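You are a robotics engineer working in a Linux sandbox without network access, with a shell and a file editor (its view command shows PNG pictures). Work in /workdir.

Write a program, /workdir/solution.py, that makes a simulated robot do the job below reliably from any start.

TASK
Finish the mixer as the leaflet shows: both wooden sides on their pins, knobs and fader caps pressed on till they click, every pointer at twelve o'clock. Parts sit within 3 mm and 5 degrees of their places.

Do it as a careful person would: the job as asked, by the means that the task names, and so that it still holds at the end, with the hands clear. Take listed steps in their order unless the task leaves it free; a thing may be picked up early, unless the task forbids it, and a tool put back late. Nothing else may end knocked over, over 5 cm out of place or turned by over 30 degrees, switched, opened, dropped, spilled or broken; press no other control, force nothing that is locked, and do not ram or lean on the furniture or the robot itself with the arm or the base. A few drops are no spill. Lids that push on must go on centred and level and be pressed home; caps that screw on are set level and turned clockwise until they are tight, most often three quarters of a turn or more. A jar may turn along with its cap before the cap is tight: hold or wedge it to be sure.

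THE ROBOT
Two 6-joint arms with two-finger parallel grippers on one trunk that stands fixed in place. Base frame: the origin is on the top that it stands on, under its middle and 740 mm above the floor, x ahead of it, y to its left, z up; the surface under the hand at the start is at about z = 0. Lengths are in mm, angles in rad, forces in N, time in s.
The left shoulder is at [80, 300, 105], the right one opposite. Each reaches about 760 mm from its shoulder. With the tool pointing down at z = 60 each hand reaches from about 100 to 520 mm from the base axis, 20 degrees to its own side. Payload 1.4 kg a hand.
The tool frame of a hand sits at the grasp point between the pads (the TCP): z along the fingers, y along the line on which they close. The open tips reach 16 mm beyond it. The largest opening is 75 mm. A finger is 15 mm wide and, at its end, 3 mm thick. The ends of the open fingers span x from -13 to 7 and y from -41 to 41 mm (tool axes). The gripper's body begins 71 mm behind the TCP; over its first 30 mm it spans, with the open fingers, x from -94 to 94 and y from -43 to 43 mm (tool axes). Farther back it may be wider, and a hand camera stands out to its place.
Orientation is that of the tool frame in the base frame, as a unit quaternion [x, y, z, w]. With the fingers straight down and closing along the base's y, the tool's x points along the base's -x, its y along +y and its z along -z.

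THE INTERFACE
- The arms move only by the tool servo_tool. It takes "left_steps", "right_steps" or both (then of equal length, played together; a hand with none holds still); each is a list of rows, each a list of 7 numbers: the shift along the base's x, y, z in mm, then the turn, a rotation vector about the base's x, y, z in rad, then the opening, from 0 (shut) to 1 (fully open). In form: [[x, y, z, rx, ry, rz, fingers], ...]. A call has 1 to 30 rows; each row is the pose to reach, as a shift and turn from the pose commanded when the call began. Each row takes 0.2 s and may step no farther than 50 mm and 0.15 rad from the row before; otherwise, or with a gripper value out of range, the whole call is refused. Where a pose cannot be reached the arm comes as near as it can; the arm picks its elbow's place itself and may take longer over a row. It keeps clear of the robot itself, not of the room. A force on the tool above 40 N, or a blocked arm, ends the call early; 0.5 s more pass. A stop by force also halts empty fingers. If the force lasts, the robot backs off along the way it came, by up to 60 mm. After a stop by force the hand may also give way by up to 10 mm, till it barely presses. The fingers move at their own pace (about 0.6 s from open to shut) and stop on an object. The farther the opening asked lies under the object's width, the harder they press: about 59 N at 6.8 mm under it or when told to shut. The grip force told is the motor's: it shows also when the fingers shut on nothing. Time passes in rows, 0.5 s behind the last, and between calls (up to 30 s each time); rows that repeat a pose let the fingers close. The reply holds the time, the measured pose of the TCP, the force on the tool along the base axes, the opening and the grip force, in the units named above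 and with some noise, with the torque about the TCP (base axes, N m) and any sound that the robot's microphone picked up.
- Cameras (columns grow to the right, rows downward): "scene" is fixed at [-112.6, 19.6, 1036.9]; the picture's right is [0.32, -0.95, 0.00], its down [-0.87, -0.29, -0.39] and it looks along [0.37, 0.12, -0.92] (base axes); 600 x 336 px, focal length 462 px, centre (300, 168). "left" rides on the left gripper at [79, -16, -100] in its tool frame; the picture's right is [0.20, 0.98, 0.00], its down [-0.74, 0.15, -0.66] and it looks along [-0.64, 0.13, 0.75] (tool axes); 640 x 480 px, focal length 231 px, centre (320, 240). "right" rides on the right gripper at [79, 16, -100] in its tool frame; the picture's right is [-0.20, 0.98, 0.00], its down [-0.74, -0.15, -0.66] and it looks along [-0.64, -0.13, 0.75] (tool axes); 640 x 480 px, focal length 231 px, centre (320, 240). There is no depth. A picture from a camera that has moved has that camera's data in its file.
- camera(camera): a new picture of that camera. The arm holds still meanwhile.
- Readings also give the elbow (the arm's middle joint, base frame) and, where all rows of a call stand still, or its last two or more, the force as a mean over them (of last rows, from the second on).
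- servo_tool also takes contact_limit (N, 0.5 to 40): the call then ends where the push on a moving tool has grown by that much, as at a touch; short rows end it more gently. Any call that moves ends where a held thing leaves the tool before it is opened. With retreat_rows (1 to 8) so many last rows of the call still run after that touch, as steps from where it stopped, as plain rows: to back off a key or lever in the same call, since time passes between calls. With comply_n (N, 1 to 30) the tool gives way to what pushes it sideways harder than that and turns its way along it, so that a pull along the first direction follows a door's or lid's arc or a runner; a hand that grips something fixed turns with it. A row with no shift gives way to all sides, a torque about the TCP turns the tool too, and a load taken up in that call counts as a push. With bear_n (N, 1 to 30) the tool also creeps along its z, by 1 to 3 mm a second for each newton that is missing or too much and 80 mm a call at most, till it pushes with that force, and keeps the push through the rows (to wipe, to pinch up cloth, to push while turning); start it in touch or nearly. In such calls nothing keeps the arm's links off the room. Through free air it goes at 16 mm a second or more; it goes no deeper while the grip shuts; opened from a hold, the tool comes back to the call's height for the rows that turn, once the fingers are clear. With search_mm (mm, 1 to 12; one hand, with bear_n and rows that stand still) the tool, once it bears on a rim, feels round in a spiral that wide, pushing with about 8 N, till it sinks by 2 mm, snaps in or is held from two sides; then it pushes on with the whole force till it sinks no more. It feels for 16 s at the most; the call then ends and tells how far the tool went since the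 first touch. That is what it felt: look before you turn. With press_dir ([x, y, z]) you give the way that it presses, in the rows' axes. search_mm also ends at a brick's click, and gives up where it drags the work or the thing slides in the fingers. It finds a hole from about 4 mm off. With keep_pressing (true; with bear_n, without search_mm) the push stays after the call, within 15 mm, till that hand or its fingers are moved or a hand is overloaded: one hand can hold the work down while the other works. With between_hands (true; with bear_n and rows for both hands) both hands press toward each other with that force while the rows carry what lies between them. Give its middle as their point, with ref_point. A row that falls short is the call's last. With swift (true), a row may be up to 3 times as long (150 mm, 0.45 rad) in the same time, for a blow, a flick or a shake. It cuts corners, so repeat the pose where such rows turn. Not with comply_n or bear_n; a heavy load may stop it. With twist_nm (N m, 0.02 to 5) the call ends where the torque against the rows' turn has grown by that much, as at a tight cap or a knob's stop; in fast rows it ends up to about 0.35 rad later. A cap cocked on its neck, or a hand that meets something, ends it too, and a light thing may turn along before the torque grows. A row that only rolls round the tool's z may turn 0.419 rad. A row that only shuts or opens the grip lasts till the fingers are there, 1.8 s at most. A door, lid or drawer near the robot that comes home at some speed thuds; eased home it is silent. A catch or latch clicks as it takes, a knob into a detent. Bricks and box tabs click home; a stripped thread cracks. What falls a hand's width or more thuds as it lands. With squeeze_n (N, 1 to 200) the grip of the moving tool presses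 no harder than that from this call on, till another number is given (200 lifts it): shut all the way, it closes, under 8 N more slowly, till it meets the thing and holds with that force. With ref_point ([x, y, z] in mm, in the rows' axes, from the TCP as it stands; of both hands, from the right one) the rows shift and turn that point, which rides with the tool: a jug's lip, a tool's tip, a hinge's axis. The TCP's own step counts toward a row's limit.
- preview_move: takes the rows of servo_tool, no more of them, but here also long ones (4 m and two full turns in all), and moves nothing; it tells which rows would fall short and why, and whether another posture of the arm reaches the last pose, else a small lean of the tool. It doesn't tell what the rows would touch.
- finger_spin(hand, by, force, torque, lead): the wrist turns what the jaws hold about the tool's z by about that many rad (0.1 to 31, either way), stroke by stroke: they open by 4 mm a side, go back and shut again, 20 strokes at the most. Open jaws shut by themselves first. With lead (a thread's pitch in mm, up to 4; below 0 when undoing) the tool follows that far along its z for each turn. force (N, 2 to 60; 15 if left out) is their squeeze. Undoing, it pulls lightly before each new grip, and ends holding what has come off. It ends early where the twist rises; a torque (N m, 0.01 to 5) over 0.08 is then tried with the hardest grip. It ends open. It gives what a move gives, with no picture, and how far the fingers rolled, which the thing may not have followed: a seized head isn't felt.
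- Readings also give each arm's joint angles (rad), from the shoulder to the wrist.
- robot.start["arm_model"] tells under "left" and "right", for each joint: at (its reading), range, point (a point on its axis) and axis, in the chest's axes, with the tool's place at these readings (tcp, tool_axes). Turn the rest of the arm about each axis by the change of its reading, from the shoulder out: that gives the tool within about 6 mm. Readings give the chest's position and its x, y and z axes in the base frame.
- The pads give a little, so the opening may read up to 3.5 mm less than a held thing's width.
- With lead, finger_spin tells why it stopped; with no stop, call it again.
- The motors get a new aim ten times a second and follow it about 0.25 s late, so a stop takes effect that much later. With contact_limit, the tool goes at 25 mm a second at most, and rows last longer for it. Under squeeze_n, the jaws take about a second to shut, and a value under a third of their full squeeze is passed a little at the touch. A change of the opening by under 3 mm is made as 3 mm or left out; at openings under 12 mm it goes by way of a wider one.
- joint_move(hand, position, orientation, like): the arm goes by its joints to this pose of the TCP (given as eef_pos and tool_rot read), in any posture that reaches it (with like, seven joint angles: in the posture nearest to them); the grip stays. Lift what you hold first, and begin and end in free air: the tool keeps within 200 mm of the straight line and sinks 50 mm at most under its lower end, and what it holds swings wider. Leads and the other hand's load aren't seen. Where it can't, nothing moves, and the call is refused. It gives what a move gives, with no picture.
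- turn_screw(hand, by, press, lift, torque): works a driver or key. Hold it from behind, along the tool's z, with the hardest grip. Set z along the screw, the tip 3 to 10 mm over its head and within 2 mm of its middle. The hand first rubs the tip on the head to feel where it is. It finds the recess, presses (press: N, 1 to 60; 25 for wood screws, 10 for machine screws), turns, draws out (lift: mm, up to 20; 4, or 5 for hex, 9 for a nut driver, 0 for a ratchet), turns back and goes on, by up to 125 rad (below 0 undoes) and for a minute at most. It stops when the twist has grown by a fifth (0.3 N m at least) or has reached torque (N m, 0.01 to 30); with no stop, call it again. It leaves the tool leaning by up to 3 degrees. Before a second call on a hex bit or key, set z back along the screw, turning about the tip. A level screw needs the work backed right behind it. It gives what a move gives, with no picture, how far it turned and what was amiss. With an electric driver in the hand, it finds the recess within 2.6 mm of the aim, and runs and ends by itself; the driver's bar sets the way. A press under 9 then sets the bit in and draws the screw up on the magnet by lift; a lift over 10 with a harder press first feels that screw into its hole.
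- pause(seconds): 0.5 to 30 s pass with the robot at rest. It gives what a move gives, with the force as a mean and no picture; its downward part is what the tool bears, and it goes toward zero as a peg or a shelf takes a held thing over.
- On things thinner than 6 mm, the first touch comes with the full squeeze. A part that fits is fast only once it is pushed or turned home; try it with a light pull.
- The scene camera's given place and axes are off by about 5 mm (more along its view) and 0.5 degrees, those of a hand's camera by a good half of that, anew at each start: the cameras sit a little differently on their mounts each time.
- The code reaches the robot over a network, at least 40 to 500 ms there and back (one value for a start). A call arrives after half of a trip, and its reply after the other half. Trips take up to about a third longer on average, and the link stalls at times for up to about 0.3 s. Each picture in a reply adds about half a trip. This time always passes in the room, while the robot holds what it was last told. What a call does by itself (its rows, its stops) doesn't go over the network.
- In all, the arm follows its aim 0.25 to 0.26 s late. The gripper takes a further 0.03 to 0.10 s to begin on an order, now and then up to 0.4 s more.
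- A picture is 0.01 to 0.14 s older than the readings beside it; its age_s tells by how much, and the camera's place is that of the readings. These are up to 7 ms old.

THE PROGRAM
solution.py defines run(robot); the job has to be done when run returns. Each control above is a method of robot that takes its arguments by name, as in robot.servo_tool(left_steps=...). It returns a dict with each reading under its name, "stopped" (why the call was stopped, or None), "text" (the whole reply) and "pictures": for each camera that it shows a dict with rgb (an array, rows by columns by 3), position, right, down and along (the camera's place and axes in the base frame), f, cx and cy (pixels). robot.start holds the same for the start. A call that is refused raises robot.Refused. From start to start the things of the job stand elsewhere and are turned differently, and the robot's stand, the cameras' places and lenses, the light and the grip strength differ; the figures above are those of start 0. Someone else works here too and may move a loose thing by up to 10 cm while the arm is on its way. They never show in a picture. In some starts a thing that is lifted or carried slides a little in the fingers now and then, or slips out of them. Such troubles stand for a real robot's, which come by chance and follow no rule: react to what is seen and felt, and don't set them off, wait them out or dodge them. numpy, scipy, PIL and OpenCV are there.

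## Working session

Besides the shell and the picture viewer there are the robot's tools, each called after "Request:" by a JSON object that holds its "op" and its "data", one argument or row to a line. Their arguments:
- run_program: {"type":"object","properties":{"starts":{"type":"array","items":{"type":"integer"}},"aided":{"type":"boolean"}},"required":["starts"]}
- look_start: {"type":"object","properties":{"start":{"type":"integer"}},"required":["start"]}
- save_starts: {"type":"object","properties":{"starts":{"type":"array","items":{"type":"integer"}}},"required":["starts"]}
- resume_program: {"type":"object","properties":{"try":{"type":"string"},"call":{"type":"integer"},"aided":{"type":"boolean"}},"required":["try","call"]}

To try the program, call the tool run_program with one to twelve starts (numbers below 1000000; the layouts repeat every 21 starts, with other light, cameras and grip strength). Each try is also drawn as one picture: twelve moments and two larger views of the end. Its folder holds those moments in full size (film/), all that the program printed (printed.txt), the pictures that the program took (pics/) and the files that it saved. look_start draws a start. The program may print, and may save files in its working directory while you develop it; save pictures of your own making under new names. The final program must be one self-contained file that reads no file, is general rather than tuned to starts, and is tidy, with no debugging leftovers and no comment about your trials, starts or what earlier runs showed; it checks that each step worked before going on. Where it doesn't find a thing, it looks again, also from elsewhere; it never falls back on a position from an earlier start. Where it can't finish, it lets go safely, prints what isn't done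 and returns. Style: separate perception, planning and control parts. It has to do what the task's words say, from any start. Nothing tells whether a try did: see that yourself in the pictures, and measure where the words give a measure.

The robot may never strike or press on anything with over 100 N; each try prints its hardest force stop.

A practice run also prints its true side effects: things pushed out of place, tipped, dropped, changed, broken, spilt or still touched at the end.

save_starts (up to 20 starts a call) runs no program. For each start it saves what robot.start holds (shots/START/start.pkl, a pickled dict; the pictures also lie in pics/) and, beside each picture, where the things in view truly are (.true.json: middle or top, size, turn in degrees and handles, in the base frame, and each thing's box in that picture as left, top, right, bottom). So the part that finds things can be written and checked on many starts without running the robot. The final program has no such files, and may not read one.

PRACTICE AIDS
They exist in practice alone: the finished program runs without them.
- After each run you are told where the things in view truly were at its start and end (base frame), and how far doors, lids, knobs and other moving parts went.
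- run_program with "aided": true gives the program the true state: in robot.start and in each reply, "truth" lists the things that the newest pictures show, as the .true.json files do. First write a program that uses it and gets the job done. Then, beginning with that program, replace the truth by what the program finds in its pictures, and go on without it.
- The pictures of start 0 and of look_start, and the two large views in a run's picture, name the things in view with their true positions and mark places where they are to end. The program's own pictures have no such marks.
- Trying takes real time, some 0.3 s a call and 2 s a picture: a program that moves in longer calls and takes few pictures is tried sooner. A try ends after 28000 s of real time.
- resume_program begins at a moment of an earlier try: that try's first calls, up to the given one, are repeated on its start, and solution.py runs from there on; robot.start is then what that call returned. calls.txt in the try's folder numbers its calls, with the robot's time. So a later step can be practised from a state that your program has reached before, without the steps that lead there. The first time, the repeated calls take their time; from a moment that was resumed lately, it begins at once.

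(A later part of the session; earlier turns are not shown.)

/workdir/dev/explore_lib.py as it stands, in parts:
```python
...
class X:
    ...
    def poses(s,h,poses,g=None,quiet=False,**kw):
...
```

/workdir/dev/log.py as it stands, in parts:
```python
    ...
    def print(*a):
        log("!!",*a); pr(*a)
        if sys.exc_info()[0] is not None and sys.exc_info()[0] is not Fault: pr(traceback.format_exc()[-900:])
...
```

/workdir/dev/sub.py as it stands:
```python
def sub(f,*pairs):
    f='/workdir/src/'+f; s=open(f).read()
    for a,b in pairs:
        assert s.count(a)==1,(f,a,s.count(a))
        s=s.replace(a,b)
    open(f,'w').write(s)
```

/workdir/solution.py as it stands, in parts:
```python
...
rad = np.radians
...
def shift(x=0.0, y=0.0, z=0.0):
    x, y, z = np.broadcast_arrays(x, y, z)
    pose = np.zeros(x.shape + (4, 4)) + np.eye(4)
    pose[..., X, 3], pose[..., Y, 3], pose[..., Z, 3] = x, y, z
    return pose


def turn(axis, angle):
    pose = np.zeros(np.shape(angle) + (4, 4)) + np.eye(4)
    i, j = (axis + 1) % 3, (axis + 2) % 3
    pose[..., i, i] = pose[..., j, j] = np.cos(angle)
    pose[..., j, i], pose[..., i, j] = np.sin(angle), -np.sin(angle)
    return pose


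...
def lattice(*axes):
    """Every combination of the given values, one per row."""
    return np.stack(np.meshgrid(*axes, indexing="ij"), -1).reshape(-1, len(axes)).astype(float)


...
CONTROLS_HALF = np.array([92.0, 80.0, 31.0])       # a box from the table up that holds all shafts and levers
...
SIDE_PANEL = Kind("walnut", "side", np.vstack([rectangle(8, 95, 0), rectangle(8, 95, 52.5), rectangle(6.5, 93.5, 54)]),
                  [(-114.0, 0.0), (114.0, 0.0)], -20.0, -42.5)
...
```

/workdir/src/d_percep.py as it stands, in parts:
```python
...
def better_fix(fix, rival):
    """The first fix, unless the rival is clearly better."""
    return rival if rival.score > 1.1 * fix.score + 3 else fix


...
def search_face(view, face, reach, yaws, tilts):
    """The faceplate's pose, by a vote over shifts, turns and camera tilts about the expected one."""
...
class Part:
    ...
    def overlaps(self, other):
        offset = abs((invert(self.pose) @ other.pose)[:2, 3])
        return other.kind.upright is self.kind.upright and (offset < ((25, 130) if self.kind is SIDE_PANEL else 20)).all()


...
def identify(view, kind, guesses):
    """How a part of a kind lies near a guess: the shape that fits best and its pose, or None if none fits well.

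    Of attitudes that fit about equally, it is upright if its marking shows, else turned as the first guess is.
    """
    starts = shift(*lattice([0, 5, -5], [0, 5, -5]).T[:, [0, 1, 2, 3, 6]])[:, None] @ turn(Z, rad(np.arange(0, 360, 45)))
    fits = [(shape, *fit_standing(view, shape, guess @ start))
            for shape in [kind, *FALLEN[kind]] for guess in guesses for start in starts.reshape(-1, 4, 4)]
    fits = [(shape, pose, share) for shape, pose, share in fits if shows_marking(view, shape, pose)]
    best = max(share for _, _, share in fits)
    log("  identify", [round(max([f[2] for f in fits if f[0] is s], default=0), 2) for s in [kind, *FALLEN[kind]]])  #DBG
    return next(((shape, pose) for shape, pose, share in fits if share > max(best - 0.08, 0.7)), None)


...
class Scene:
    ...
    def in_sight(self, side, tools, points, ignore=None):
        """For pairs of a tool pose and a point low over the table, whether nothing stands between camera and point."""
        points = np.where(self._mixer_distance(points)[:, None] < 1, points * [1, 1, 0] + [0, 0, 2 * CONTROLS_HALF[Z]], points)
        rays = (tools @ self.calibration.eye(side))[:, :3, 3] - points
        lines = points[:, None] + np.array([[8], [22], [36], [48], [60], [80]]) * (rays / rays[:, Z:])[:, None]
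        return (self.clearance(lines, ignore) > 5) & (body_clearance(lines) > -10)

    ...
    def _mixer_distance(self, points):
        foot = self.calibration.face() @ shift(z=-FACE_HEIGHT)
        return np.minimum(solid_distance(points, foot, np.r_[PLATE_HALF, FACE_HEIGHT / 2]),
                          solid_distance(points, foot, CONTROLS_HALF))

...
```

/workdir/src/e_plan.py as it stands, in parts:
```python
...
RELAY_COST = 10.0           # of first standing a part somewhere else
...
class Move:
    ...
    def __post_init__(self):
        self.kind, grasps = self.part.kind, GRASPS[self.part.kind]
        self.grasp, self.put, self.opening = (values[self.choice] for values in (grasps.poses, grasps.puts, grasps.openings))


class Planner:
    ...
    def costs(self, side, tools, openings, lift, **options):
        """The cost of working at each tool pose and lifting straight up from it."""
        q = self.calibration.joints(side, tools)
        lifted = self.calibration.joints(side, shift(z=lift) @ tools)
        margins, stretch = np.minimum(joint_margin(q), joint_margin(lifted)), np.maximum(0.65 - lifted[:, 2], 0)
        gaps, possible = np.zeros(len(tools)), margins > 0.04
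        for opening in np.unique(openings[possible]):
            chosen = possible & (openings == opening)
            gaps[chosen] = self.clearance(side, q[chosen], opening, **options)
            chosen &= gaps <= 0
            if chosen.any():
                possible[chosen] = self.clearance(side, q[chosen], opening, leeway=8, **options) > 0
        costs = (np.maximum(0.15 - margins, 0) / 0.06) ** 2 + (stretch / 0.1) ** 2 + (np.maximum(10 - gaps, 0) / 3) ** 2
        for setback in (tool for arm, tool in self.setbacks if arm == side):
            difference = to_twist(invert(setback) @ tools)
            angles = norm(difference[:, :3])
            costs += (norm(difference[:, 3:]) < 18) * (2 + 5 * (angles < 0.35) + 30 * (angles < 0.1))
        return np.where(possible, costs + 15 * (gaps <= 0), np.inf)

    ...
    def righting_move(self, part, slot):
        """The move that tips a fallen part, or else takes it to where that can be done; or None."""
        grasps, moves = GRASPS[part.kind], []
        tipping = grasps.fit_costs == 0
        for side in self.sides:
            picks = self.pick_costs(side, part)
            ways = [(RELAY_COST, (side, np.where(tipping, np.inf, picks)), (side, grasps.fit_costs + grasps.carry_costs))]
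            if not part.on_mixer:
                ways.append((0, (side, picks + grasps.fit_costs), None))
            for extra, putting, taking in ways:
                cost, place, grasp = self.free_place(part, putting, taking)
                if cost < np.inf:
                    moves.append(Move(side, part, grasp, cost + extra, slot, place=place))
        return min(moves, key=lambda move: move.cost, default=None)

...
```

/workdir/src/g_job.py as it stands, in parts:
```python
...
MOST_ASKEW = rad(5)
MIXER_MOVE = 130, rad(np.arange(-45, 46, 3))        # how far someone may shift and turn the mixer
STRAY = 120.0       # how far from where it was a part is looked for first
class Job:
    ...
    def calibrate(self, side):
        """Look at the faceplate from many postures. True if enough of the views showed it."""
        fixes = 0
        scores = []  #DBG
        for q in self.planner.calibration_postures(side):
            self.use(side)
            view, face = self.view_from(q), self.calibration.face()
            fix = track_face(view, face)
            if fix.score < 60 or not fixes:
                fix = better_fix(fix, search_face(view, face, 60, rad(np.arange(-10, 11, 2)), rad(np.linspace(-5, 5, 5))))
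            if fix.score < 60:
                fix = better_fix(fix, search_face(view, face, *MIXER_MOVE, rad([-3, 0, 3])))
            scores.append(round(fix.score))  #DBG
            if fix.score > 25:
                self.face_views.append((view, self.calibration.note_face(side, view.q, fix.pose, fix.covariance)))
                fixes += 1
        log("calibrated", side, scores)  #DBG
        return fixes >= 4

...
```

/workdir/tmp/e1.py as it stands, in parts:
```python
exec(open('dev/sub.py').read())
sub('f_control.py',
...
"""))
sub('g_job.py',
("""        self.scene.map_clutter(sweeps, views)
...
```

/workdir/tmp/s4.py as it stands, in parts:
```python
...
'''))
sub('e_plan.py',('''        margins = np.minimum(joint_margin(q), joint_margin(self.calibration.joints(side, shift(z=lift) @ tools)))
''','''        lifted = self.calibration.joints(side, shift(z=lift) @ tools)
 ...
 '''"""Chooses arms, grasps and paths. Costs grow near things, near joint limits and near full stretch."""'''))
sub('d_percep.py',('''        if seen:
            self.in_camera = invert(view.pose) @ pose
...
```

```bash
cd /workdir && cat > tmp/e2.py <<'EOF'
exec(open('dev/sub.py').read())
sub('d_percep.py',
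("""        return other.kind.upright is self.kind.upright and (offset < ((25, 130) if self.kind is SIDE_PANEL else 20)).all()
""",
"""        limits = (25, 130) if self.kind is SIDE_PANEL else 20
        return other.kind.upright is self.kind.upright and (offset < limits).all()
"""),
("""    starts = shift(*lattice([0, 5, -5], [0, 5, -5]).T[:, [0, 1, 2, 3, 6]])[:, None] @ turn(Z, rad(np.arange(0, 360, 45)))
""",
"""    starts = shift([0, 0, 0, 5, -5], [0, 5, -5, 0, 0])[:, None] @ turn(Z, rad(np.arange(0, 360, 45)))
"""),
("""        points = np.where(self._mixer_distance(points)[:, None] < 1, points * [1, 1, 0] + [0, 0, 2 * CONTROLS_HALF[Z]], points)
""",
"""        over_controls = points * [1, 1, 0] + [0, 0, 2 * CONTROLS_HALF[Z]]
        points = np.where(self._mixer_distance(points)[:, None] < 1, over_controls, points)
"""))
sub('e_plan.py',
("""        self.grasp, self.put, self.opening = (values[self.choice] for values in (grasps.poses, grasps.puts, grasps.openings))
""",
"""        self.grasp, self.put = grasps.poses[self.choice], grasps.puts[self.choice]
        self.opening = grasps.openings[self.choice]
"""),
("""        costs = (np.maximum(0.15 - margins, 0) / 0.06) ** 2 + (stretch / 0.1) ** 2 + (np.maximum(10 - gaps, 0) / 3) ** 2
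""",
"""        costs = (np.maximum(0.15 - margins, 0) / 0.06) ** 2 + (stretch / 0.1) ** 2
        costs += (np.maximum(10 - gaps, 0) / 3) ** 2
"""),
("""            ways = [(RELAY_COST, (side, np.where(tipping, np.inf, picks)), (side, grasps.fit_costs + grasps.carry_costs))]
""",
"""            carrying, later = np.where(tipping, np.inf, picks), grasps.fit_costs + grasps.carry_costs
            ways = [(RELAY_COST, (side, carrying), (side, later))]
"""))
sub('g_job.py',
("""                fix = better_fix(fix, search_face(view, face, 60, rad(np.arange(-10, 11, 2)), rad(np.linspace(-5, 5, 5))))
""",
"""                fix = better_fix(fix, search_face(view, face, *FIRST_SIGHT))
"""),
("""MIXER_MOVE = 130,""",
"""FIRST_SIGHT = 60, rad(np.arange(-10, 11, 2)), rad(np.linspace(-5, 5, 5))    # how far an uncalibrated view is off
MIXER_MOVE = 130,"""))
EOF
python3 tmp/e2.py && dev/build.sh final && awk 'length>120{print FILENAME": "FNR": "length}' solution.py; python3 - <<'EOF'
import sys; sys.path.insert(0,'/workdir')
from solution import *
a=shift(*lattice([0, 5, -5], [0, 5, -5]).T[:, [0, 1, 2, 3, 6]]); b=shift([0, 0, 0, 5, -5], [0, 5, -5, 0, 0]); print(np.allclose(a,b))
EOF
dev/build.sh; cp -r src tmp/src_034
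```

```text
2055 solution.py
solution.py: 1348: 121
True
2126 solution.py
```

Request:
{"op": "run_program", "data": {
  "starts": [84,85,86,87,88,89,90,91,92,93,94,95]
}}

```text
start 84: the program ran to its end; ended at 1020 s after 460 calls; force stops 0; side effects: none; picture: runs/034_start84/film.png
truly, at the start (base frame, mm): mixer middle [351.0, 87.0, 31.0], turned -89.0 degrees; walnut side panel middle [294.0, 243.0, 27.0], turned -90.0 degrees; walnut side panel middle [197.0, -29.0, 27.0], turned -175.0 degrees; red mixer knob middle [276.0, 321.0, 9.0], turned 143.0 degrees; red mixer knob middle [265.0, -239.0, 9.0], turned 38.0 degrees; red mixer knob middle [419.0, 375.0, 9.0], turned 169.0 degrees; red mixer knob middle [124.0, -181.0, 9.0], turned 9.0 degrees; blue mixer knob middle [339.0, 361.0, 9.0], turned -157.0 degrees; blue mixer knob middle [462.0, -94.0, 9.0], turned -134.0 degrees; blue mixer knob middle [332.0, -238.0, 9.0], turned 19.0 degrees; blue mixer knob middle [371.0, 314.0, 9.0], turned 164.0 degrees; yellow mixer knob middle [276.0, -102.0, 9.0], turned -39.0 degrees; white fader cap middle [185.0, 433.0, 7.0], turned 145.0 degrees; white fader cap middle [392.0, -222.0, 7.0], turned 157.0 degrees; white fader cap middle [167.0, 240.0, 7.0], turned -101.0 degrees; white fader cap middle [403.0, -101.0, 7.0], turned 80.0 degrees
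truly, at the end (base frame, mm): mixer middle [351.0, 87.0, 31.0], turned -89.0 degrees; walnut side panel middle [348.0, 201.0, 33.0], turned -89.0 degrees; walnut side panel middle [354.0, -27.0, 33.0], turned 92.0 degrees; red mixer knob middle [419.0, 91.0, 59.0], turned -87.0 degrees; red mixer knob middle [420.0, 51.0, 59.0], turned -89.0 degrees; red mixer knob middle [418.0, 131.0, 59.0], turned -88.0 degrees; red mixer knob middle [417.0, 171.0, 59.0], turned -87.0 degrees; blue mixer knob middle [376.0, 130.0, 59.0], turned -88.0 degrees; blue mixer knob middle [377.0, 90.0, 59.0], turned -90.0 degrees; blue mixer knob middle [378.0, 50.0, 59.0], turned -88.0 degrees; blue mixer knob middle [375.0, 170.0, 59.0], turned -89.0 degrees; yellow mixer knob middle [400.0, 8.0, 59.0], turned -87.0 degrees; white fader cap middle [319.0, 168.0, 57.0], turned 91.0 degrees; white fader cap middle [295.0, 128.0, 57.0], turned 92.0 degrees; white fader cap middle [311.0, 88.0, 57.0], turned -88.0 degrees; white fader cap middle [290.0, 48.0, 57.0], turned 90.0 degrees
blue knob: it is not where it was seen
The mixer is finished.

start 85: the program ran to its end; ended at 1054 s after 469 calls; force stops 0; side effects: none; picture: runs/034_start85/film.png
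truly, at the start (base frame, mm): mixer middle [327.0, 20.0, 31.0], turned -90.0 degrees; walnut side panel middle [252.0, 171.0, 27.0], turned -91.0 degrees; walnut side panel middle [518.0, -253.0, 27.0], turned 94.0 degrees; red mixer knob middle [150.0, 98.0, 9.0], turned 51.0 degrees; red mixer knob middle [338.0, -246.0, 9.0], turned -104.0 degrees; red mixer knob middle [245.0, 348.0, 9.0], turned -1.0 degrees; red mixer knob middle [135.0, 31.0, 9.0], turned 161.0 degrees; blue mixer knob middle [372.0, 300.0, 9.0], turned 54.0 degrees; blue mixer knob middle [327.0, -135.0, 9.0], turned 154.0 degrees; blue mixer knob middle [190.0, -235.0, 9.0], turned -96.0 degrees; blue mixer knob middle [369.0, 213.0, 9.0], turned -164.0 degrees; yellow mixer knob middle [274.0, -149.0, 9.0], turned -30.0 degrees; white fader cap middle [294.0, 364.0, 7.0], turned 12.0 degrees; white fader cap middle [420.0, -172.0, 7.0], turned -5.0 degrees; white fader cap middle [282.0, 216.0, 7.0], turned -5.0 degrees; white fader cap middle [460.0, -134.0, 7.0], turned 29.0 degrees
truly, at the end (base frame, mm): mixer middle [327.0, 20.0, 31.0], turned -90.0 degrees; walnut side panel middle [327.0, 134.0, 33.0], turned -90.0 degrees; walnut side panel middle [327.0, -95.0, 33.0], turned 90.0 degrees; red mixer knob middle [395.0, 102.0, 59.0], turned -90.0 degrees; red mixer knob middle [395.0, 22.0, 59.0], turned -90.0 degrees; red mixer knob middle [395.0, -18.0, 59.0], turned -90.0 degrees; red mixer knob middle [395.0, 62.0, 59.0], turned -89.0 degrees; blue mixer knob middle [353.0, 102.0, 59.0], turned -90.0 degrees; blue mixer knob middle [353.0, -18.0, 59.0], turned -92.0 degrees; blue mixer knob middle [353.0, 22.0, 59.0], turned -90.0 degrees; blue mixer knob middle [353.0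, 62.0, 59.0], turned -91.0 degrees; yellow mixer knob middle [374.0, -60.0, 59.0], turned -91.0 degrees; white fader cap middle [272.0, 62.0, 57.0], turned 91.0 degrees; white fader cap middle [265.0, -18.0, 57.0], turned 90.0 degrees; white fader cap middle [287.0, 22.0, 57.0], turned -91.0 degrees; white fader cap middle [297.0, 102.0, 57.0], turned 90.0 degrees
blue knob: there is no room for the fingers
blue knob: it is not where it was seen
The mixer is finished.

start 86: the program ran to its end; ended at 1001 s after 452 calls; force stops 0; side effects: none; picture: runs/034_start86/film.png
truly, at the start (base frame, mm): mixer middle [321.0, -134.0, 31.0], turned -89.0 degrees; walnut side panel middle [321.0, 39.0, 27.0], turned -98.0 degrees; walnut side panel middle [325.0, -283.0, 27.0], turned -89.0 degrees; red mixer knob middle [99.0, 1.0, 9.0], turned 57.0 degrees; red mixer knob middle [420.0, -395.0, 9.0], turned -104.0 degrees; red mixer knob middle [318.0, 233.0, 9.0], turned -152.0 degrees; red mixer knob middle [179.0, -189.0, 9.0], turned 85.0 degrees; blue mixer knob middle [336.0, 181.0, 9.0], turned 98.0 degrees; blue mixer knob middle [342.0, -323.0, 9.0], turned -46.0 degrees; blue mixer knob middle [193.0, -413.0, 9.0], turned 108.0 degrees; blue mixer knob middle [434.0, 127.0, 9.0], turned -122.0 degrees; yellow mixer knob middle [265.0, -340.0, 9.0], turned -30.0 degrees; white fader cap middle [300.0, 142.0, 7.0], turned 74.0 degrees; white fader cap middle [310.0, -433.0, 7.0], turned 20.0 degrees; white fader cap middle [166.0, 20.0, 7.0], turned -77.0 degrees; white fader cap middle [424.0, -336.0, 7.0], turned 29.0 degrees
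truly, at the end (base frame, mm): mixer middle [321.0, -134.0, 31.0], turned -89.0 degrees; walnut side panel middle [320.0, -20.0, 33.0], turned -90.0 degrees; walnut side panel middle [323.0, -248.0, 33.0], turned -89.0 degrees; red mixer knob middle [390.0, -172.0, 59.0], turned -88.0 degrees; red mixer knob middle [389.0, -132.0, 59.0], turned -89.0 degrees; red mixer knob middle [388.0, -52.0, 59.0], turned -90.0 degrees; red mixer knob middle [389.0, -92.0, 59.0], turned -88.0 degrees; blue mixer knob middle [347.0, -132.0, 59.0], turned -89.0 degrees; blue mixer knob middle [348.0, -172.0, 59.0], turned -88.0 degrees; blue mixer knob middle [347.0, -92.0, 59.0], turned -90.0 degrees; blue mixer knob middle [346.0, -52.0, 59.0], turned -88.0 degrees; yellow mixer knob middle [369.0, -214.0, 59.0], turned -89.0 degrees; white fader cap middle [260.0, -173.0, 57.0], turned -89.0 degrees; white fader cap middle [266.0, -93.0, 57.0], turned 90.0 degrees; white fader cap middle [290.0, -53.0, 57.0], turned -89.0 degrees; white fader cap middle [281.0, -133.0, 57.0], turned 91.0 degrees
The mixer is finished.

start 87: the program ran to its end; ended at 1101 s after 445 calls; force stops 0; side effects: none; picture: runs/034_start87/film.png
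truly, at the start (base frame, mm): mixer middle [256.0, 265.0, 31.0], turned -93.0 degrees; walnut side panel middle [408.0, 624.0, 27.0], turned 93.0 degrees; walnut side panel middle [183.0, 15.0, 27.0], turned 13.0 degrees; red mixer knob middle [317.0, 466.0, 9.0], turned -151.0 degrees; red mixer knob middle [391.0, 24.0, 9.0], turned -118.0 degrees; red mixer knob middle [307.0, 507.0, 9.0], turned -64.0 degrees; red mixer knob middle [239.0, 59.0, 9.0], turned 152.0 degrees; blue mixer knob middle [406.0, 557.0, 9.0], turned -139.0 degrees; blue mixer knob middle [381.0, 85.0, 9.0], turned -67.0 degrees; blue mixer knob middle [225.0, -109.0, 9.0], turned 180.0 degrees; blue mixer knob middle [478.0, 526.0, 9.0], turned -11.0 degrees; yellow mixer knob middle [297.0, 61.0, 9.0], turned -66.0 degrees; white fader cap middle [99.0, 550.0, 7.0], turned 67.0 degrees; white fader cap middle [346.0, -29.0, 7.0], turned 134.0 degrees; white fader cap middle [250.0, 526.0, 7.0], turned -91.0 degrees; white fader cap middle [448.0, 264.0, 7.0], turned -69.0 degrees
truly, at the end (base frame, mm): mixer middle [256.0, 265.0, 31.0], turned -93.0 degrees; walnut side panel middle [250.0, 151.0, 33.0], turned 87.0 degrees; walnut side panel middle [262.0, 378.0, 33.0], turned 87.0 degrees; red mixer knob middle [324.0, 263.0, 59.0], turned -94.0 degrees; red mixer knob middle [327.0, 303.0, 59.0], turned -92.0 degrees; red mixer knob middle [329.0, 343.0, 59.0], turned -93.0 degrees; red mixer knob middle [322.0, 223.0, 59.0], turned -93.0 degrees; blue mixer knob middle [283.0, 265.0, 59.0], turned -94.0 degrees; blue mixer knob middle [280.0, 225.0, 59.0], turned -92.0 degrees; blue mixer knob middle [287.0, 345.0, 59.0], turned -94.0 degrees; blue mixer knob middle [285.0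, 305.0, 59.0], turned -91.0 degrees; yellow mixer knob middle [299.0, 182.0, 59.0], turned -92.0 degrees; white fader cap middle [204.0, 309.0, 57.0], turned 87.0 degrees; white fader cap middle [217.0, 269.0, 57.0], turned -93.0 degrees; white fader cap middle [193.0, 230.0, 57.0], turned -93.0 degrees; white fader cap middle [231.0, 348.0, 57.0], turned 88.0 degrees
blue knob: it is not where it was seen
The mixer is finished.

start 88: the program ran to its end; ended at 975 s after 442 calls; force stops 0; side effects: none; picture: runs/034_start88/film.png
truly, at the start (base frame, mm): mixer middle [279.0, 365.0, 31.0], turned -1.0 degrees; walnut side panel middle [101.0, 569.0, 27.0], turned -4.0 degrees; walnut side panel middle [435.0, 64.0, 27.0], turned 100.0 degrees; red mixer knob middle [209.0, 621.0, 9.0], turned -142.0 degrees; red mixer knob middle [331.0, 703.0, 9.0], turned 172.0 degrees; blue mixer knob middle [231.0, 510.0, 9.0], turned -91.0 degrees; blue mixer knob middle [473.0, 163.0, 9.0], turned 163.0 degrees; blue mixer knob middle [345.0, 630.0, 9.0], turned -78.0 degrees; yellow mixer knob middle [288.0, 108.0, 9.0], turned -106.0 degrees; white fader cap middle [153.0, 534.0, 7.0], turned -99.0 degrees; white fader cap middle [380.0, 131.0, 7.0], turned -92.0 degrees; white fader cap middle [272.0, 515.0, 7.0], turned -99.0 degrees; white fader cap middle [434.0, 201.0, 7.0], turned -170.0 degrees; green fader cap middle [391.0, 565.0, 7.0], turned 95.0 degrees; modular synthesiser middle [419.0, -370.0, 72.0], turned -90.0 degrees; red patch lead middle [293.0, -126.0, 2.0]
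truly, at the end (base frame, mm): mixer middle [279.0, 365.0, 31.0], turned -1.0 degrees; walnut side panel middle [393.0, 363.0, 33.0], turned 179.0 degrees; walnut side panel middle [165.0, 368.0, 33.0], turned 179.0 degrees; red mixer knob middle [319.0, 433.0, 59.0], turned -1.0 degrees; red mixer knob middle [279.0, 433.0, 59.0], turned -1.0 degrees; red mixer knob middle [199.0, 435.0, 59.0], turned -1.0 degrees; red mixer knob middle [239.0, 434.0, 59.0], turned -1.0 degrees; blue mixer knob middle [238.0, 392.0, 59.0], turned -1.0 degrees; blue mixer knob middle [278.0, 391.0, 59.0], turned -1.0 degrees; blue mixer knob middle [318.0, 391.0, 59.0], turned 0.0 degrees; blue mixer knob middle [198.0, 393.0, 59.0], turned -2.0 degrees; yellow mixer knob middle [360.0, 411.0, 59.0], turned 0.0 degrees; white fader cap middle [197.0, 337.0, 57.0], turned 179.0 degrees; white fader cap middle [316.0, 303.0, 57.0], turned 179.0 degrees; white fader cap middle [276.0, 325.0, 57.0], turned -1.0 degrees; green fader cap middle [358.0, 328.0, 57.0], turned -2.0 degrees
The mixer is finished.

start 89: the program ran to its end; ended at 2553 s after 949 calls; force stops 0; side effects: none; picture: runs/034_start89/film.png
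truly, at the start (base frame, mm): mixer middle [317.0, -17.0, 31.0], turned 175.0 degrees; walnut side panel middle [142.0, 291.0, 27.0], turned 178.0 degrees; walnut side panel middle [264.0, -158.0, 27.0], turned -94.0 degrees; red mixer knob middle [90.0, 75.0, 9.0], turned -45.0 degrees; red mixer knob middle [353.0, -298.0, 9.0], turned -100.0 degrees; red mixer knob middle [220.0, 197.0, 9.0], turned 42.0 degrees; red mixer knob middle [308.0, -239.0, 9.0], turned 177.0 degrees; blue mixer knob middle [347.0, 310.0, 9.0], turned 129.0 degrees; blue mixer knob middle [466.0, -219.0, 9.0], turned -85.0 degrees; blue mixer knob middle [314.0, 119.0, 9.0], turned -71.0 degrees; yellow mixer knob middle [389.0, -176.0, 9.0], turned -8.0 degrees; white fader cap middle [118.0, 148.0, 7.0], turned 58.0 degrees; white fader cap middle [373.0, -358.0, 7.0], turned -3.0 degrees; white fader cap middle [379.0, 211.0, 7.0], turned 113.0 degrees; white fader cap middle [416.0, -242.0, 7.0], turned -170.0 degrees; green fader cap middle [391.0, 163.0, 7.0], turned -47.0 degrees
truly, at the end (base frame, mm): mixer middle [241.0, -24.0, 31.0], turned 174.0 degrees; walnut side panel middle [354.0, -37.0, 33.0], turned 174.0 degrees; walnut side panel middle [127.0, -12.0, 33.0], turned -6.0 degrees; red mixer knob middle [315.0, -100.0, 59.0], turned 174.0 degrees; red mixer knob middle [196.0, -88.0, 59.0], turned 174.0 degrees; blue mixer knob middle [200.0, -46.0, 59.0], turned 173.0 degrees; blue mixer knob middle [319.0, -59.0, 59.0], turned 174.0 degrees; blue mixer knob middle [280.0, -54.0, 59.0], turned 174.0 degrees; blue mixer knob middle [240.0, -50.0, 59.0], turned 174.0 degrees; yellow mixer knob middle [156.0, -62.0, 59.0], turned 175.0 degrees; white fader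 cap middle [288.0, 26.0, 57.0], turned 174.0 degrees; white fader cap middle [325.0, -3.0, 57.0], turned -7.0 degrees; green fader cap middle [165.0, 20.0, 57.0], turned -6.0 degrees; red patch lead middle [293.0, -526.0, 2.0]; green patch lead middle [293.0, -450.0, 2.0]; band t-shirt middle [317.0, 463.0, 30.0], its own corners (two of the hem, then the upper outer ends) [[211.0, 504.0, 3.0], [310.0, 396.0, 1.0], [320.0, 422.0, 1.0], [282.0, 544.0, 1.0]], the middle of its top edge [396.0, 450.0, 4.0], 19% lying open
de: none can be reached
walnut side: none can be reached
walnut side: none can be reached
walnut side: none can be reached
walnut side: none can be reached
walnut side: none can be reached
walnut side: none can be reached
walnut side: none can be reached
walnut side: none can be reached
walnut side: none can be reached
walnut side: none can be reached
walnut side: none can be reached
walnut side: none can be reached
red knob: none can be reached
red knob: none can be reached
red knob: the arm fell short
red knob: the arm fell short
red knob: none can be reached
red knob: none can be reached
red knob: none can be reached
red knob: none can be reached
red knob: none can be reached
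red knob: none can be reached
red knob: none can be reached
red knob: none can be reached
red knob: none can be reached
red knob: none can be reached
red knob: none can be reached
red knob: none can be reached
red knob: none can be reached
red knob: none can be reached
red knob: none can be reached
red knob: none can be reached
red knob: none can be reached
red knob: none can be reached
red knob: none can be reached
red knob: none can be reached
red knob: none can be reached
red knob: none can be reached
walnut side: none can be reached
walnut side: none can be reached
walnut side: none can be reached
walnut side: none can be reached
walnut side: none can be reached
walnut side: none can be reached
walnut side: none can be reached
walnut side: none can be reached
walnut side: none can be reached
walnut side: none can be reached
walnut side: none can be reached
walnut side: none can be reached
walnut side: none can be reached
red knob: the arm fell short
red knob: the arm fell short
red knob: the arm fell short
red knob: the arm fell short
red knob: the arm fell short
red knob: the arm fell short
red knob: the arm fell short
red knob: the arm fell short
red knob: the arm fell short
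red knob: the arm fell short
red knob: the arm fell short
red knob: the arm fell short
red knob: the arm fell short
red knob: the arm fell short
red knob: the arm fell short
red knob: the arm fell short
red knob: the arm fell short
red knob: the arm fell short
red knob: the arm fell short
red knob: the arm fell short
red knob: the arm fell short
red knob: the arm fell short
red knob: the arm fell short
red knob: the arm fell short
red knob: the arm fell short
red knob: the arm fell short
red knob: the arm fell short
red knob: the arm fell short
Not done: a red knob is not fitted; a red knob is not fitted

start 90: the program ran to its end; ended at 948 s after 445 calls; force stops 0; side effects: none; picture: runs/034_start90/film.png
truly, at the start (base frame, mm): mixer middle [288.0, -211.0, 31.0], turned 176.0 degrees; walnut side panel middle [194.0, -60.0, 27.0], turned 80.0 degrees; walnut side panel middle [286.0, -347.0, 27.0], turned -86.0 degrees; red mixer knob middle [215.0, 36.0, 9.0], turned -87.0 degrees; red mixer knob middle [361.0, -582.0, 9.0], turned -1.0 degrees; red mixer knob middle [399.0, 92.0, 9.0], turned -95.0 degrees; red mixer knob middle [246.0, -394.0, 9.0], turned -167.0 degrees; blue mixer knob middle [282.0, 57.0, 9.0], turned -169.0 degrees; blue mixer knob middle [288.0, -448.0, 9.0], turned -68.0 degrees; blue mixer knob middle [121.0, -491.0, 9.0], turned 65.0 degrees; blue mixer knob middle [348.0, -61.0, 9.0], turned 32.0 degrees; yellow mixer knob middle [348.0, -495.0, 9.0], turned 80.0 degrees; white fader cap middle [231.0, 80.0, 7.0], turned -80.0 degrees; white fader cap middle [398.0, -496.0, 7.0], turned -5.0 degrees; white fader cap middle [393.0, -38.0, 7.0], turned -108.0 degrees; white fader cap middle [499.0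, -490.0, 7.0], turned -141.0 degrees
truly, at the end (base frame, mm): mixer middle [288.0, -211.0, 31.0], turned 176.0 degrees; walnut side panel middle [402.0, -219.0, 33.0], turned 176.0 degrees; walnut side panel middle [174.0, -204.0, 33.0], turned -4.0 degrees; red mixer knob middle [325.0, -282.0, 59.0], turned 176.0 degrees; red mixer knob middle [245.0, -276.0, 59.0], turned 176.0 degrees; red mixer knob middle [365.0, -284.0, 59.0], turned 173.0 degrees; red mixer knob middle [285.0, -279.0, 59.0], turned 176.0 degrees; blue mixer knob middle [288.0, -237.0, 59.0], turned 176.0 degrees; blue mixer knob middle [248.0, -234.0, 59.0], turned 176.0 degrees; blue mixer knob middle [368.0, -243.0, 59.0], turned 177.0 degrees; blue mixer knob middle [328.0, -240.0, 59.0], turned 176.0 degrees; yellow mixer knob middle [205.0, -252.0, 59.0], turned 176.0 degrees; white fader cap middle [293.0, -171.0, 57.0], turned -4.0 degrees; white fader cap middle [254.0, -147.0, 57.0], turned 176.0 degrees; white fader cap middle [334.0, -159.0, 57.0], turned -4.0 degrees; white fader cap middle [372.0, -187.0, 57.0], turned -3.0 degrees
The mixer is finished.

start 91: the program ran to its end; ended at 1054 s after 458 calls; force stops 0; side effects: none; picture: runs/034_start91/film.png
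truly, at the start (base frame, mm): mixer middle [276.0, -11.0, 31.0], turned -93.0 degrees; walnut side panel middle [450.0, 153.0, 27.0], turned -10.0 degrees; walnut side panel middle [382.0, -182.0, 27.0], turned -94.0 degrees; red mixer knob middle [126.0, 68.0, 9.0], turned -160.0 degrees; red mixer knob middle [283.0, -279.0, 9.0], turned -142.0 degrees; red mixer knob middle [419.0, 284.0, 9.0], turned -162.0 degrees; red mixer knob middle [193.0, -185.0, 9.0], turned 30.0 degrees; blue mixer knob middle [284.0, 320.0, 9.0], turned 124.0 degrees; blue mixer knob middle [340.0, -270.0, 9.0], turned 141.0 degrees; blue mixer knob middle [299.0, -355.0, 9.0], turned -144.0 degrees; blue mixer knob middle [395.0, 189.0, 9.0], turned -86.0 degrees; yellow mixer knob middle [245.0, -235.0, 9.0], turned -10.0 degrees; white fader cap middle [178.0, 233.0, 7.0], turned -22.0 degrees; white fader cap middle [367.0, -326.0, 7.0], turned 150.0 degrees; white fader cap middle [305.0, 148.0, 7.0], turned 58.0 degrees; white fader cap middle [443.0, -241.0, 7.0], turned -49.0 degrees
truly, at the end (base frame, mm): mixer middle [276.0, -11.0, 31.0], turned -93.0 degrees; walnut side panel middle [282.0, 102.0, 33.0], turned 87.0 degrees; walnut side panel middle [270.0, -125.0, 33.0], turned -93.0 degrees; red mixer knob middle [348.0, 67.0, 59.0], turned -92.0 degrees; red mixer knob middle [344.0, -13.0, 59.0], turned -93.0 degrees; red mixer knob middle [346.0, 27.0, 59.0], turned -92.0 degrees; red mixer knob middle [342.0, -53.0, 59.0], turned -93.0 degrees; blue mixer knob middle [302.0, -11.0, 59.0], turned -93.0 degrees; blue mixer knob middle [304.0, 29.0, 59.0], turned -93.0 degrees; blue mixer knob middle [300.0, -51.0, 59.0], turned -93.0 degrees; blue mixer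 knob middle [306.0, 69.0, 59.0], turned -94.0 degrees; yellow mixer knob middle [318.0, -94.0, 59.0], turned -93.0 degrees; white fader cap middle [212.0, -46.0, 57.0], turned -93.0 degrees; white fader cap middle [223.0, 33.0, 57.0], turned -93.0 degrees; white fader cap middle [250.0, 72.0, 57.0], turned -93.0 degrees; white fader cap middle [236.0, -7.0, 57.0], turned 87.0 degrees
blue knob: it is not where it was seen
The mixer is finished.

start 92: the program ran to its end; ended at 1023 s after 447 calls; force stops 0; side effects: none; picture: runs/034_start92/film.png
truly, at the start (base frame, mm): mixer middle [341.0, -28.0, 31.0], turned -94.0 degrees; walnut side panel middle [267.0, 130.0, 27.0], turned 92.0 degrees; walnut side panel middle [325.0, -183.0, 27.0], turned -89.0 degrees; red mixer knob middle [136.0, 45.0, 9.0], turned 166.0 degrees; red mixer knob middle [412.0, -339.0, 9.0], turned 107.0 degrees; red mixer knob middle [377.0, 214.0, 9.0], turned -25.0 degrees; red mixer knob middle [72.0, -55.0, 9.0], turned -64.0 degrees; blue mixer knob middle [380.0, 271.0, 9.0], turned 19.0 degrees; blue mixer knob middle [429.0, -235.0, 9.0], turned -69.0 degrees; blue mixer knob middle [343.0, -384.0, 9.0], turned -78.0 degrees; blue mixer knob middle [326.0, 243.0, 9.0], turned -165.0 degrees; white fader cap middle [101.0, 153.0, 7.0], turned 126.0 degrees; white fader cap middle [459.0, -323.0, 7.0], turned 86.0 degrees; white fader cap middle [269.0, 184.0, 7.0], turned -115.0 degrees; white fader cap middle [367.0, -328.0, 7.0], turned -7.0 degrees; green fader cap middle [442.0, 141.0, 7.0], turned -134.0 degrees
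truly, at the end (base frame, mm): mixer middle [341.0, -28.0, 31.0], turned -94.0 degrees; walnut side panel middle [350.0, 86.0, 33.0], turned 86.0 degrees; walnut side panel middle [333.0, -142.0, 33.0], turned -94.0 degrees; red mixer knob middle [409.0, -31.0, 59.0], turned -94.0 degrees; red mixer knob middle [412.0, 9.0, 59.0], turned -94.0 degrees; red mixer knob middle [415.0, 49.0, 59.0], turned -92.0 degrees; red mixer knob middle [406.0, -71.0, 59.0], turned -93.0 degrees; blue mixer knob middle [373.0, 52.0, 59.0], turned -92.0 degrees; blue mixer knob middle [367.0, -28.0, 59.0], turned -94.0 degrees; blue mixer knob middle [365.0, -68.0, 59.0], turned -95.0 degrees; yellow mixer knob middle [382.0, -111.0, 59.0], turned -93.0 degrees; white fader cap middle [317.0, 56.0, 57.0], turned 86.0 degrees; white fader cap middle [302.0, -23.0, 57.0], turned 86.0 degrees; white fader cap middle [290.0, 18.0, 57.0], turned -94.0 degrees; white fader cap middle [277.0, -62.0, 57.0], turned 86.0 degrees; green fader cap middle [300.0, -105.0, 57.0], turned -95.0 degrees
The mixer is finished.

start 93: the program ran to its end; ended at 971 s after 437 calls; force stops 0; side effects: none; picture: runs/034_start93/film.png
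truly, at the start (base frame, mm): mixer middle [322.0, -409.0, 31.0], turned -89.0 degrees; walnut side panel middle [253.0, -247.0, 27.0], turned -87.0 degrees; walnut side panel middle [243.0, -578.0, 27.0], turned -87.0 degrees; red mixer knob middle [268.0, -703.0, 9.0], turned 135.0 degrees; red mixer knob middle [410.0, -160.0, 9.0], turned -169.0 degrees; red mixer knob middle [92.0, -592.0, 9.0], turned 143.0 degrees; blue mixer knob middle [382.0, -643.0, 9.0], turned 120.0 degrees; blue mixer knob middle [135.0, -678.0, 9.0], turned -67.0 degrees; yellow mixer knob middle [228.0, -685.0, 9.0], turned -89.0 degrees; white fader cap middle [233.0, -76.0, 7.0], turned 158.0 degrees; white fader cap middle [429.0, -741.0, 7.0], turned -131.0 degrees; white fader cap middle [296.0, -187.0, 7.0], turned -121.0 degrees; white fader cap middle [446.0, -604.0, 7.0], turned -6.0 degrees; green fader cap middle [456.0, -253.0, 7.0], turned -65.0 degrees; band t-shirt middle [317.0, 63.0, 30.0], its own corners (two of the hem, then the upper outer ends) [[211.0, 104.0, 3.0], [310.0, -4.0, 1.0], [320.0, 22.0, 1.0], [282.0, 144.0, 1.0]], the middle of its top edge [396.0, 50.0, 4.0], 19% lying open; mixer leaflet middle [610.0, -498.0, 133.0], turned -95.0 degrees
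truly, at the end (base frame, mm): mixer middle [322.0, -409.0, 31.0], turned -89.0 degrees; walnut side panel middle [324.0, -523.0, 33.0], turned -89.0 degrees; walnut side panel middle [320.0, -295.0, 33.0], turned -89.0 degrees; red mixer knob middle [389.0, -365.0, 59.0], turned -89.0 degrees; red mixer knob middle [390.0, -405.0, 59.0], turned -89.0 degrees; red mixer knob middle [391.0, -445.0, 59.0], turned -89.0 degrees; red mixer knob middle [388.0, -325.0, 59.0], turned -88.0 degrees; blue mixer knob middle [349.0, -446.0, 59.0], turned -89.0 degrees; blue mixer knob middle [348.0, -406.0, 59.0], turned -89.0 degrees; blue mixer knob middle [347.0, -366.0, 59.0], turned -89.0 degrees; yellow mixer knob middle [370.0, -488.0, 59.0], turned -88.0 degrees; white fader cap middle [282.0, -408.0, 57.0], turned -89.0 degrees; white fader cap middle [290.0, -327.0, 57.0], turned -88.0 degrees; white fader cap middle [261.0, -448.0, 57.0], turned -89.0 degrees; white fader cap middle [266.0, -368.0, 57.0], turned -89.0 degrees; green fader cap middle [287.0, -489.0, 57.0], turned 92.0 degrees
white cap: there is no room for the fingers
The mixer is finished.

start 94: the program ran to its end; ended at 1592 s after 600 calls; force stops 0; side effects: none; picture: runs/034_start94/film.png
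truly, at the start (base frame, mm): mixer middle [320.0, -6.0, 31.0], turned -92.0 degrees; walnut side panel middle [153.0, -48.0, 27.0], turned -14.0 degrees; walnut side panel middle [335.0, -173.0, 27.0], turned -99.0 degrees; red mixer knob middle [197.0, 165.0, 9.0], turned 116.0 degrees; red mixer knob middle [351.0, -271.0, 9.0], turned -135.0 degrees; red mixer knob middle [451.0, 213.0, 9.0], turned 40.0 degrees; red mixer knob middle [162.0, -195.0, 9.0], turned -146.0 degrees; blue mixer knob middle [337.0, 165.0, 9.0], turned -69.0 degrees; blue mixer knob middle [410.0, -250.0, 9.0], turned -15.0 degrees; blue mixer knob middle [247.0, -278.0, 9.0], turned -91.0 degrees; blue mixer knob middle [314.0, 201.0, 9.0], turned -87.0 degrees; yellow mixer knob middle [308.0, -243.0, 9.0], turned -35.0 degrees; white fader cap middle [139.0, 236.0, 7.0], turned -28.0 degrees; white fader cap middle [405.0, -373.0, 7.0], turned 168.0 degrees; white fader cap middle [269.0, 155.0, 7.0], turned -96.0 degrees; white fader cap middle [448.0, -245.0, 7.0], turned -22.0 degrees
truly, at the end (base frame, mm): mixer middle [320.0, -6.0, 31.0], turned -92.0 degrees; walnut side panel middle [324.0, 108.0, 33.0], turned 88.0 degrees; walnut side panel middle [316.0, -120.0, 33.0], turned -92.0 degrees; red mixer knob middle [389.0, 34.0, 59.0], turned -92.0 degrees; red mixer knob middle [388.0, -6.0, 59.0], turned -91.0 degrees; red mixer knob middle [390.0, 74.0, 59.0], turned -90.0 degrees; red mixer knob middle [387.0, -46.0, 59.0], turned -91.0 degrees; blue mixer knob middle [346.0, -4.0, 59.0], turned -92.0 degrees; blue mixer knob middle [347.0, 35.0, 59.0], turned -93.0 degrees; blue mixer knob middle [345.0, -44.0, 59.0], turned -92.0 degrees; blue mixer knob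 middle [348.0, 75.0, 59.0], turned -91.0 degrees; yellow mixer knob middle [364.0, -87.0, 59.0], turned -91.0 degrees; white fader cap middle [257.0, -42.0, 57.0], turned -92.0 degrees; white fader cap middle [280.0, -3.0, 57.0], turned -92.0 degrees; white fader cap middle [292.0, 77.0, 57.0], turned 88.0 degrees; white fader cap middle [266.0, 38.0, 57.0], turned -92.0 degrees
white cap: the arm fell short
white cap: stopped in row 12 (right hand): the held thing left the tool; the commanded pose is now the measured one
white cap: the arm fell short
The mixer is finished.

start 95: the program ran to its end; ended at 1168 s after 480 calls; force stops 0; side effects: none; picture: runs/034_start95/film.png
truly, at the start (base frame, mm): mixer middle [353.0, -126.0, 31.0], turned -89.0 degrees; walnut side panel middle [146.0, -21.0, 27.0], turned 26.0 degrees; walnut side panel middle [384.0, -419.0, 27.0], turned -94.0 degrees; red mixer knob middle [339.0, 39.0, 9.0], turned 117.0 degrees; red mixer knob middle [476.0, 45.0, 9.0], turned -90.0 degrees; red mixer knob middle [141.0, -255.0, 9.0], turned -174.0 degrees; blue mixer knob middle [367.0, 158.0, 9.0], turned -118.0 degrees; blue mixer knob middle [398.0, -352.0, 9.0], turned -27.0 degrees; blue mixer knob middle [217.0, -361.0, 9.0], turned 88.0 degrees; blue mixer knob middle [415.0, 111.0, 9.0], turned 157.0 degrees; yellow mixer knob middle [285.0, -370.0, 9.0], turned -100.0 degrees; white fader cap middle [236.0, 145.0, 7.0], turned -161.0 degrees; white fader cap middle [479.0, -473.0, 7.0], turned 109.0 degrees; white fader cap middle [300.0, 83.0, 7.0], turned 86.0 degrees; white fader cap middle [482.0, -375.0, 7.0], turned -85.0 degrees; green fader cap middle [384.0, 62.0, 7.0], turned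 -79.0 degrees
truly, at the end (base frame, mm): mixer middle [353.0, -126.0, 31.0], turned -89.0 degrees; walnut side panel middle [355.0, -240.0, 33.0], turned -89.0 degrees; walnut side panel middle [351.0, -12.0, 33.0], turned -89.0 degrees; red mixer knob middle [420.0, -43.0, 59.0], turned -88.0 degrees; red mixer knob middle [421.0, -123.0, 59.0], turned -89.0 degrees; red mixer knob middle [421.0, -83.0, 59.0], turned -89.0 degrees; red mixer knob middle [422.0, -163.0, 59.0], turned -88.0 degrees; blue mixer knob middle [378.0, -44.0, 59.0], turned -88.0 degrees; blue mixer knob middle [379.0, -124.0, 59.0], turned -89.0 degrees; blue mixer knob middle [380.0, -164.0, 59.0], turned -88.0 degrees; blue mixer knob middle [379.0, -84.0, 59.0], turned -89.0 degrees; yellow mixer knob middle [402.0, -205.0, 59.0], turned -88.0 degrees; white fader cap middle [322.0, -45.0, 57.0], turned 91.0 degrees; white fader cap middle [292.0, -165.0, 57.0], turned 92.0 degrees; white fader cap middle [298.0, -85.0, 57.0], turned -88.0 degrees; white fader cap middle [313.0, -125.0, 57.0], turned 92.0 degrees
white cap: it is not where it was seen
The mixer is finished.
```

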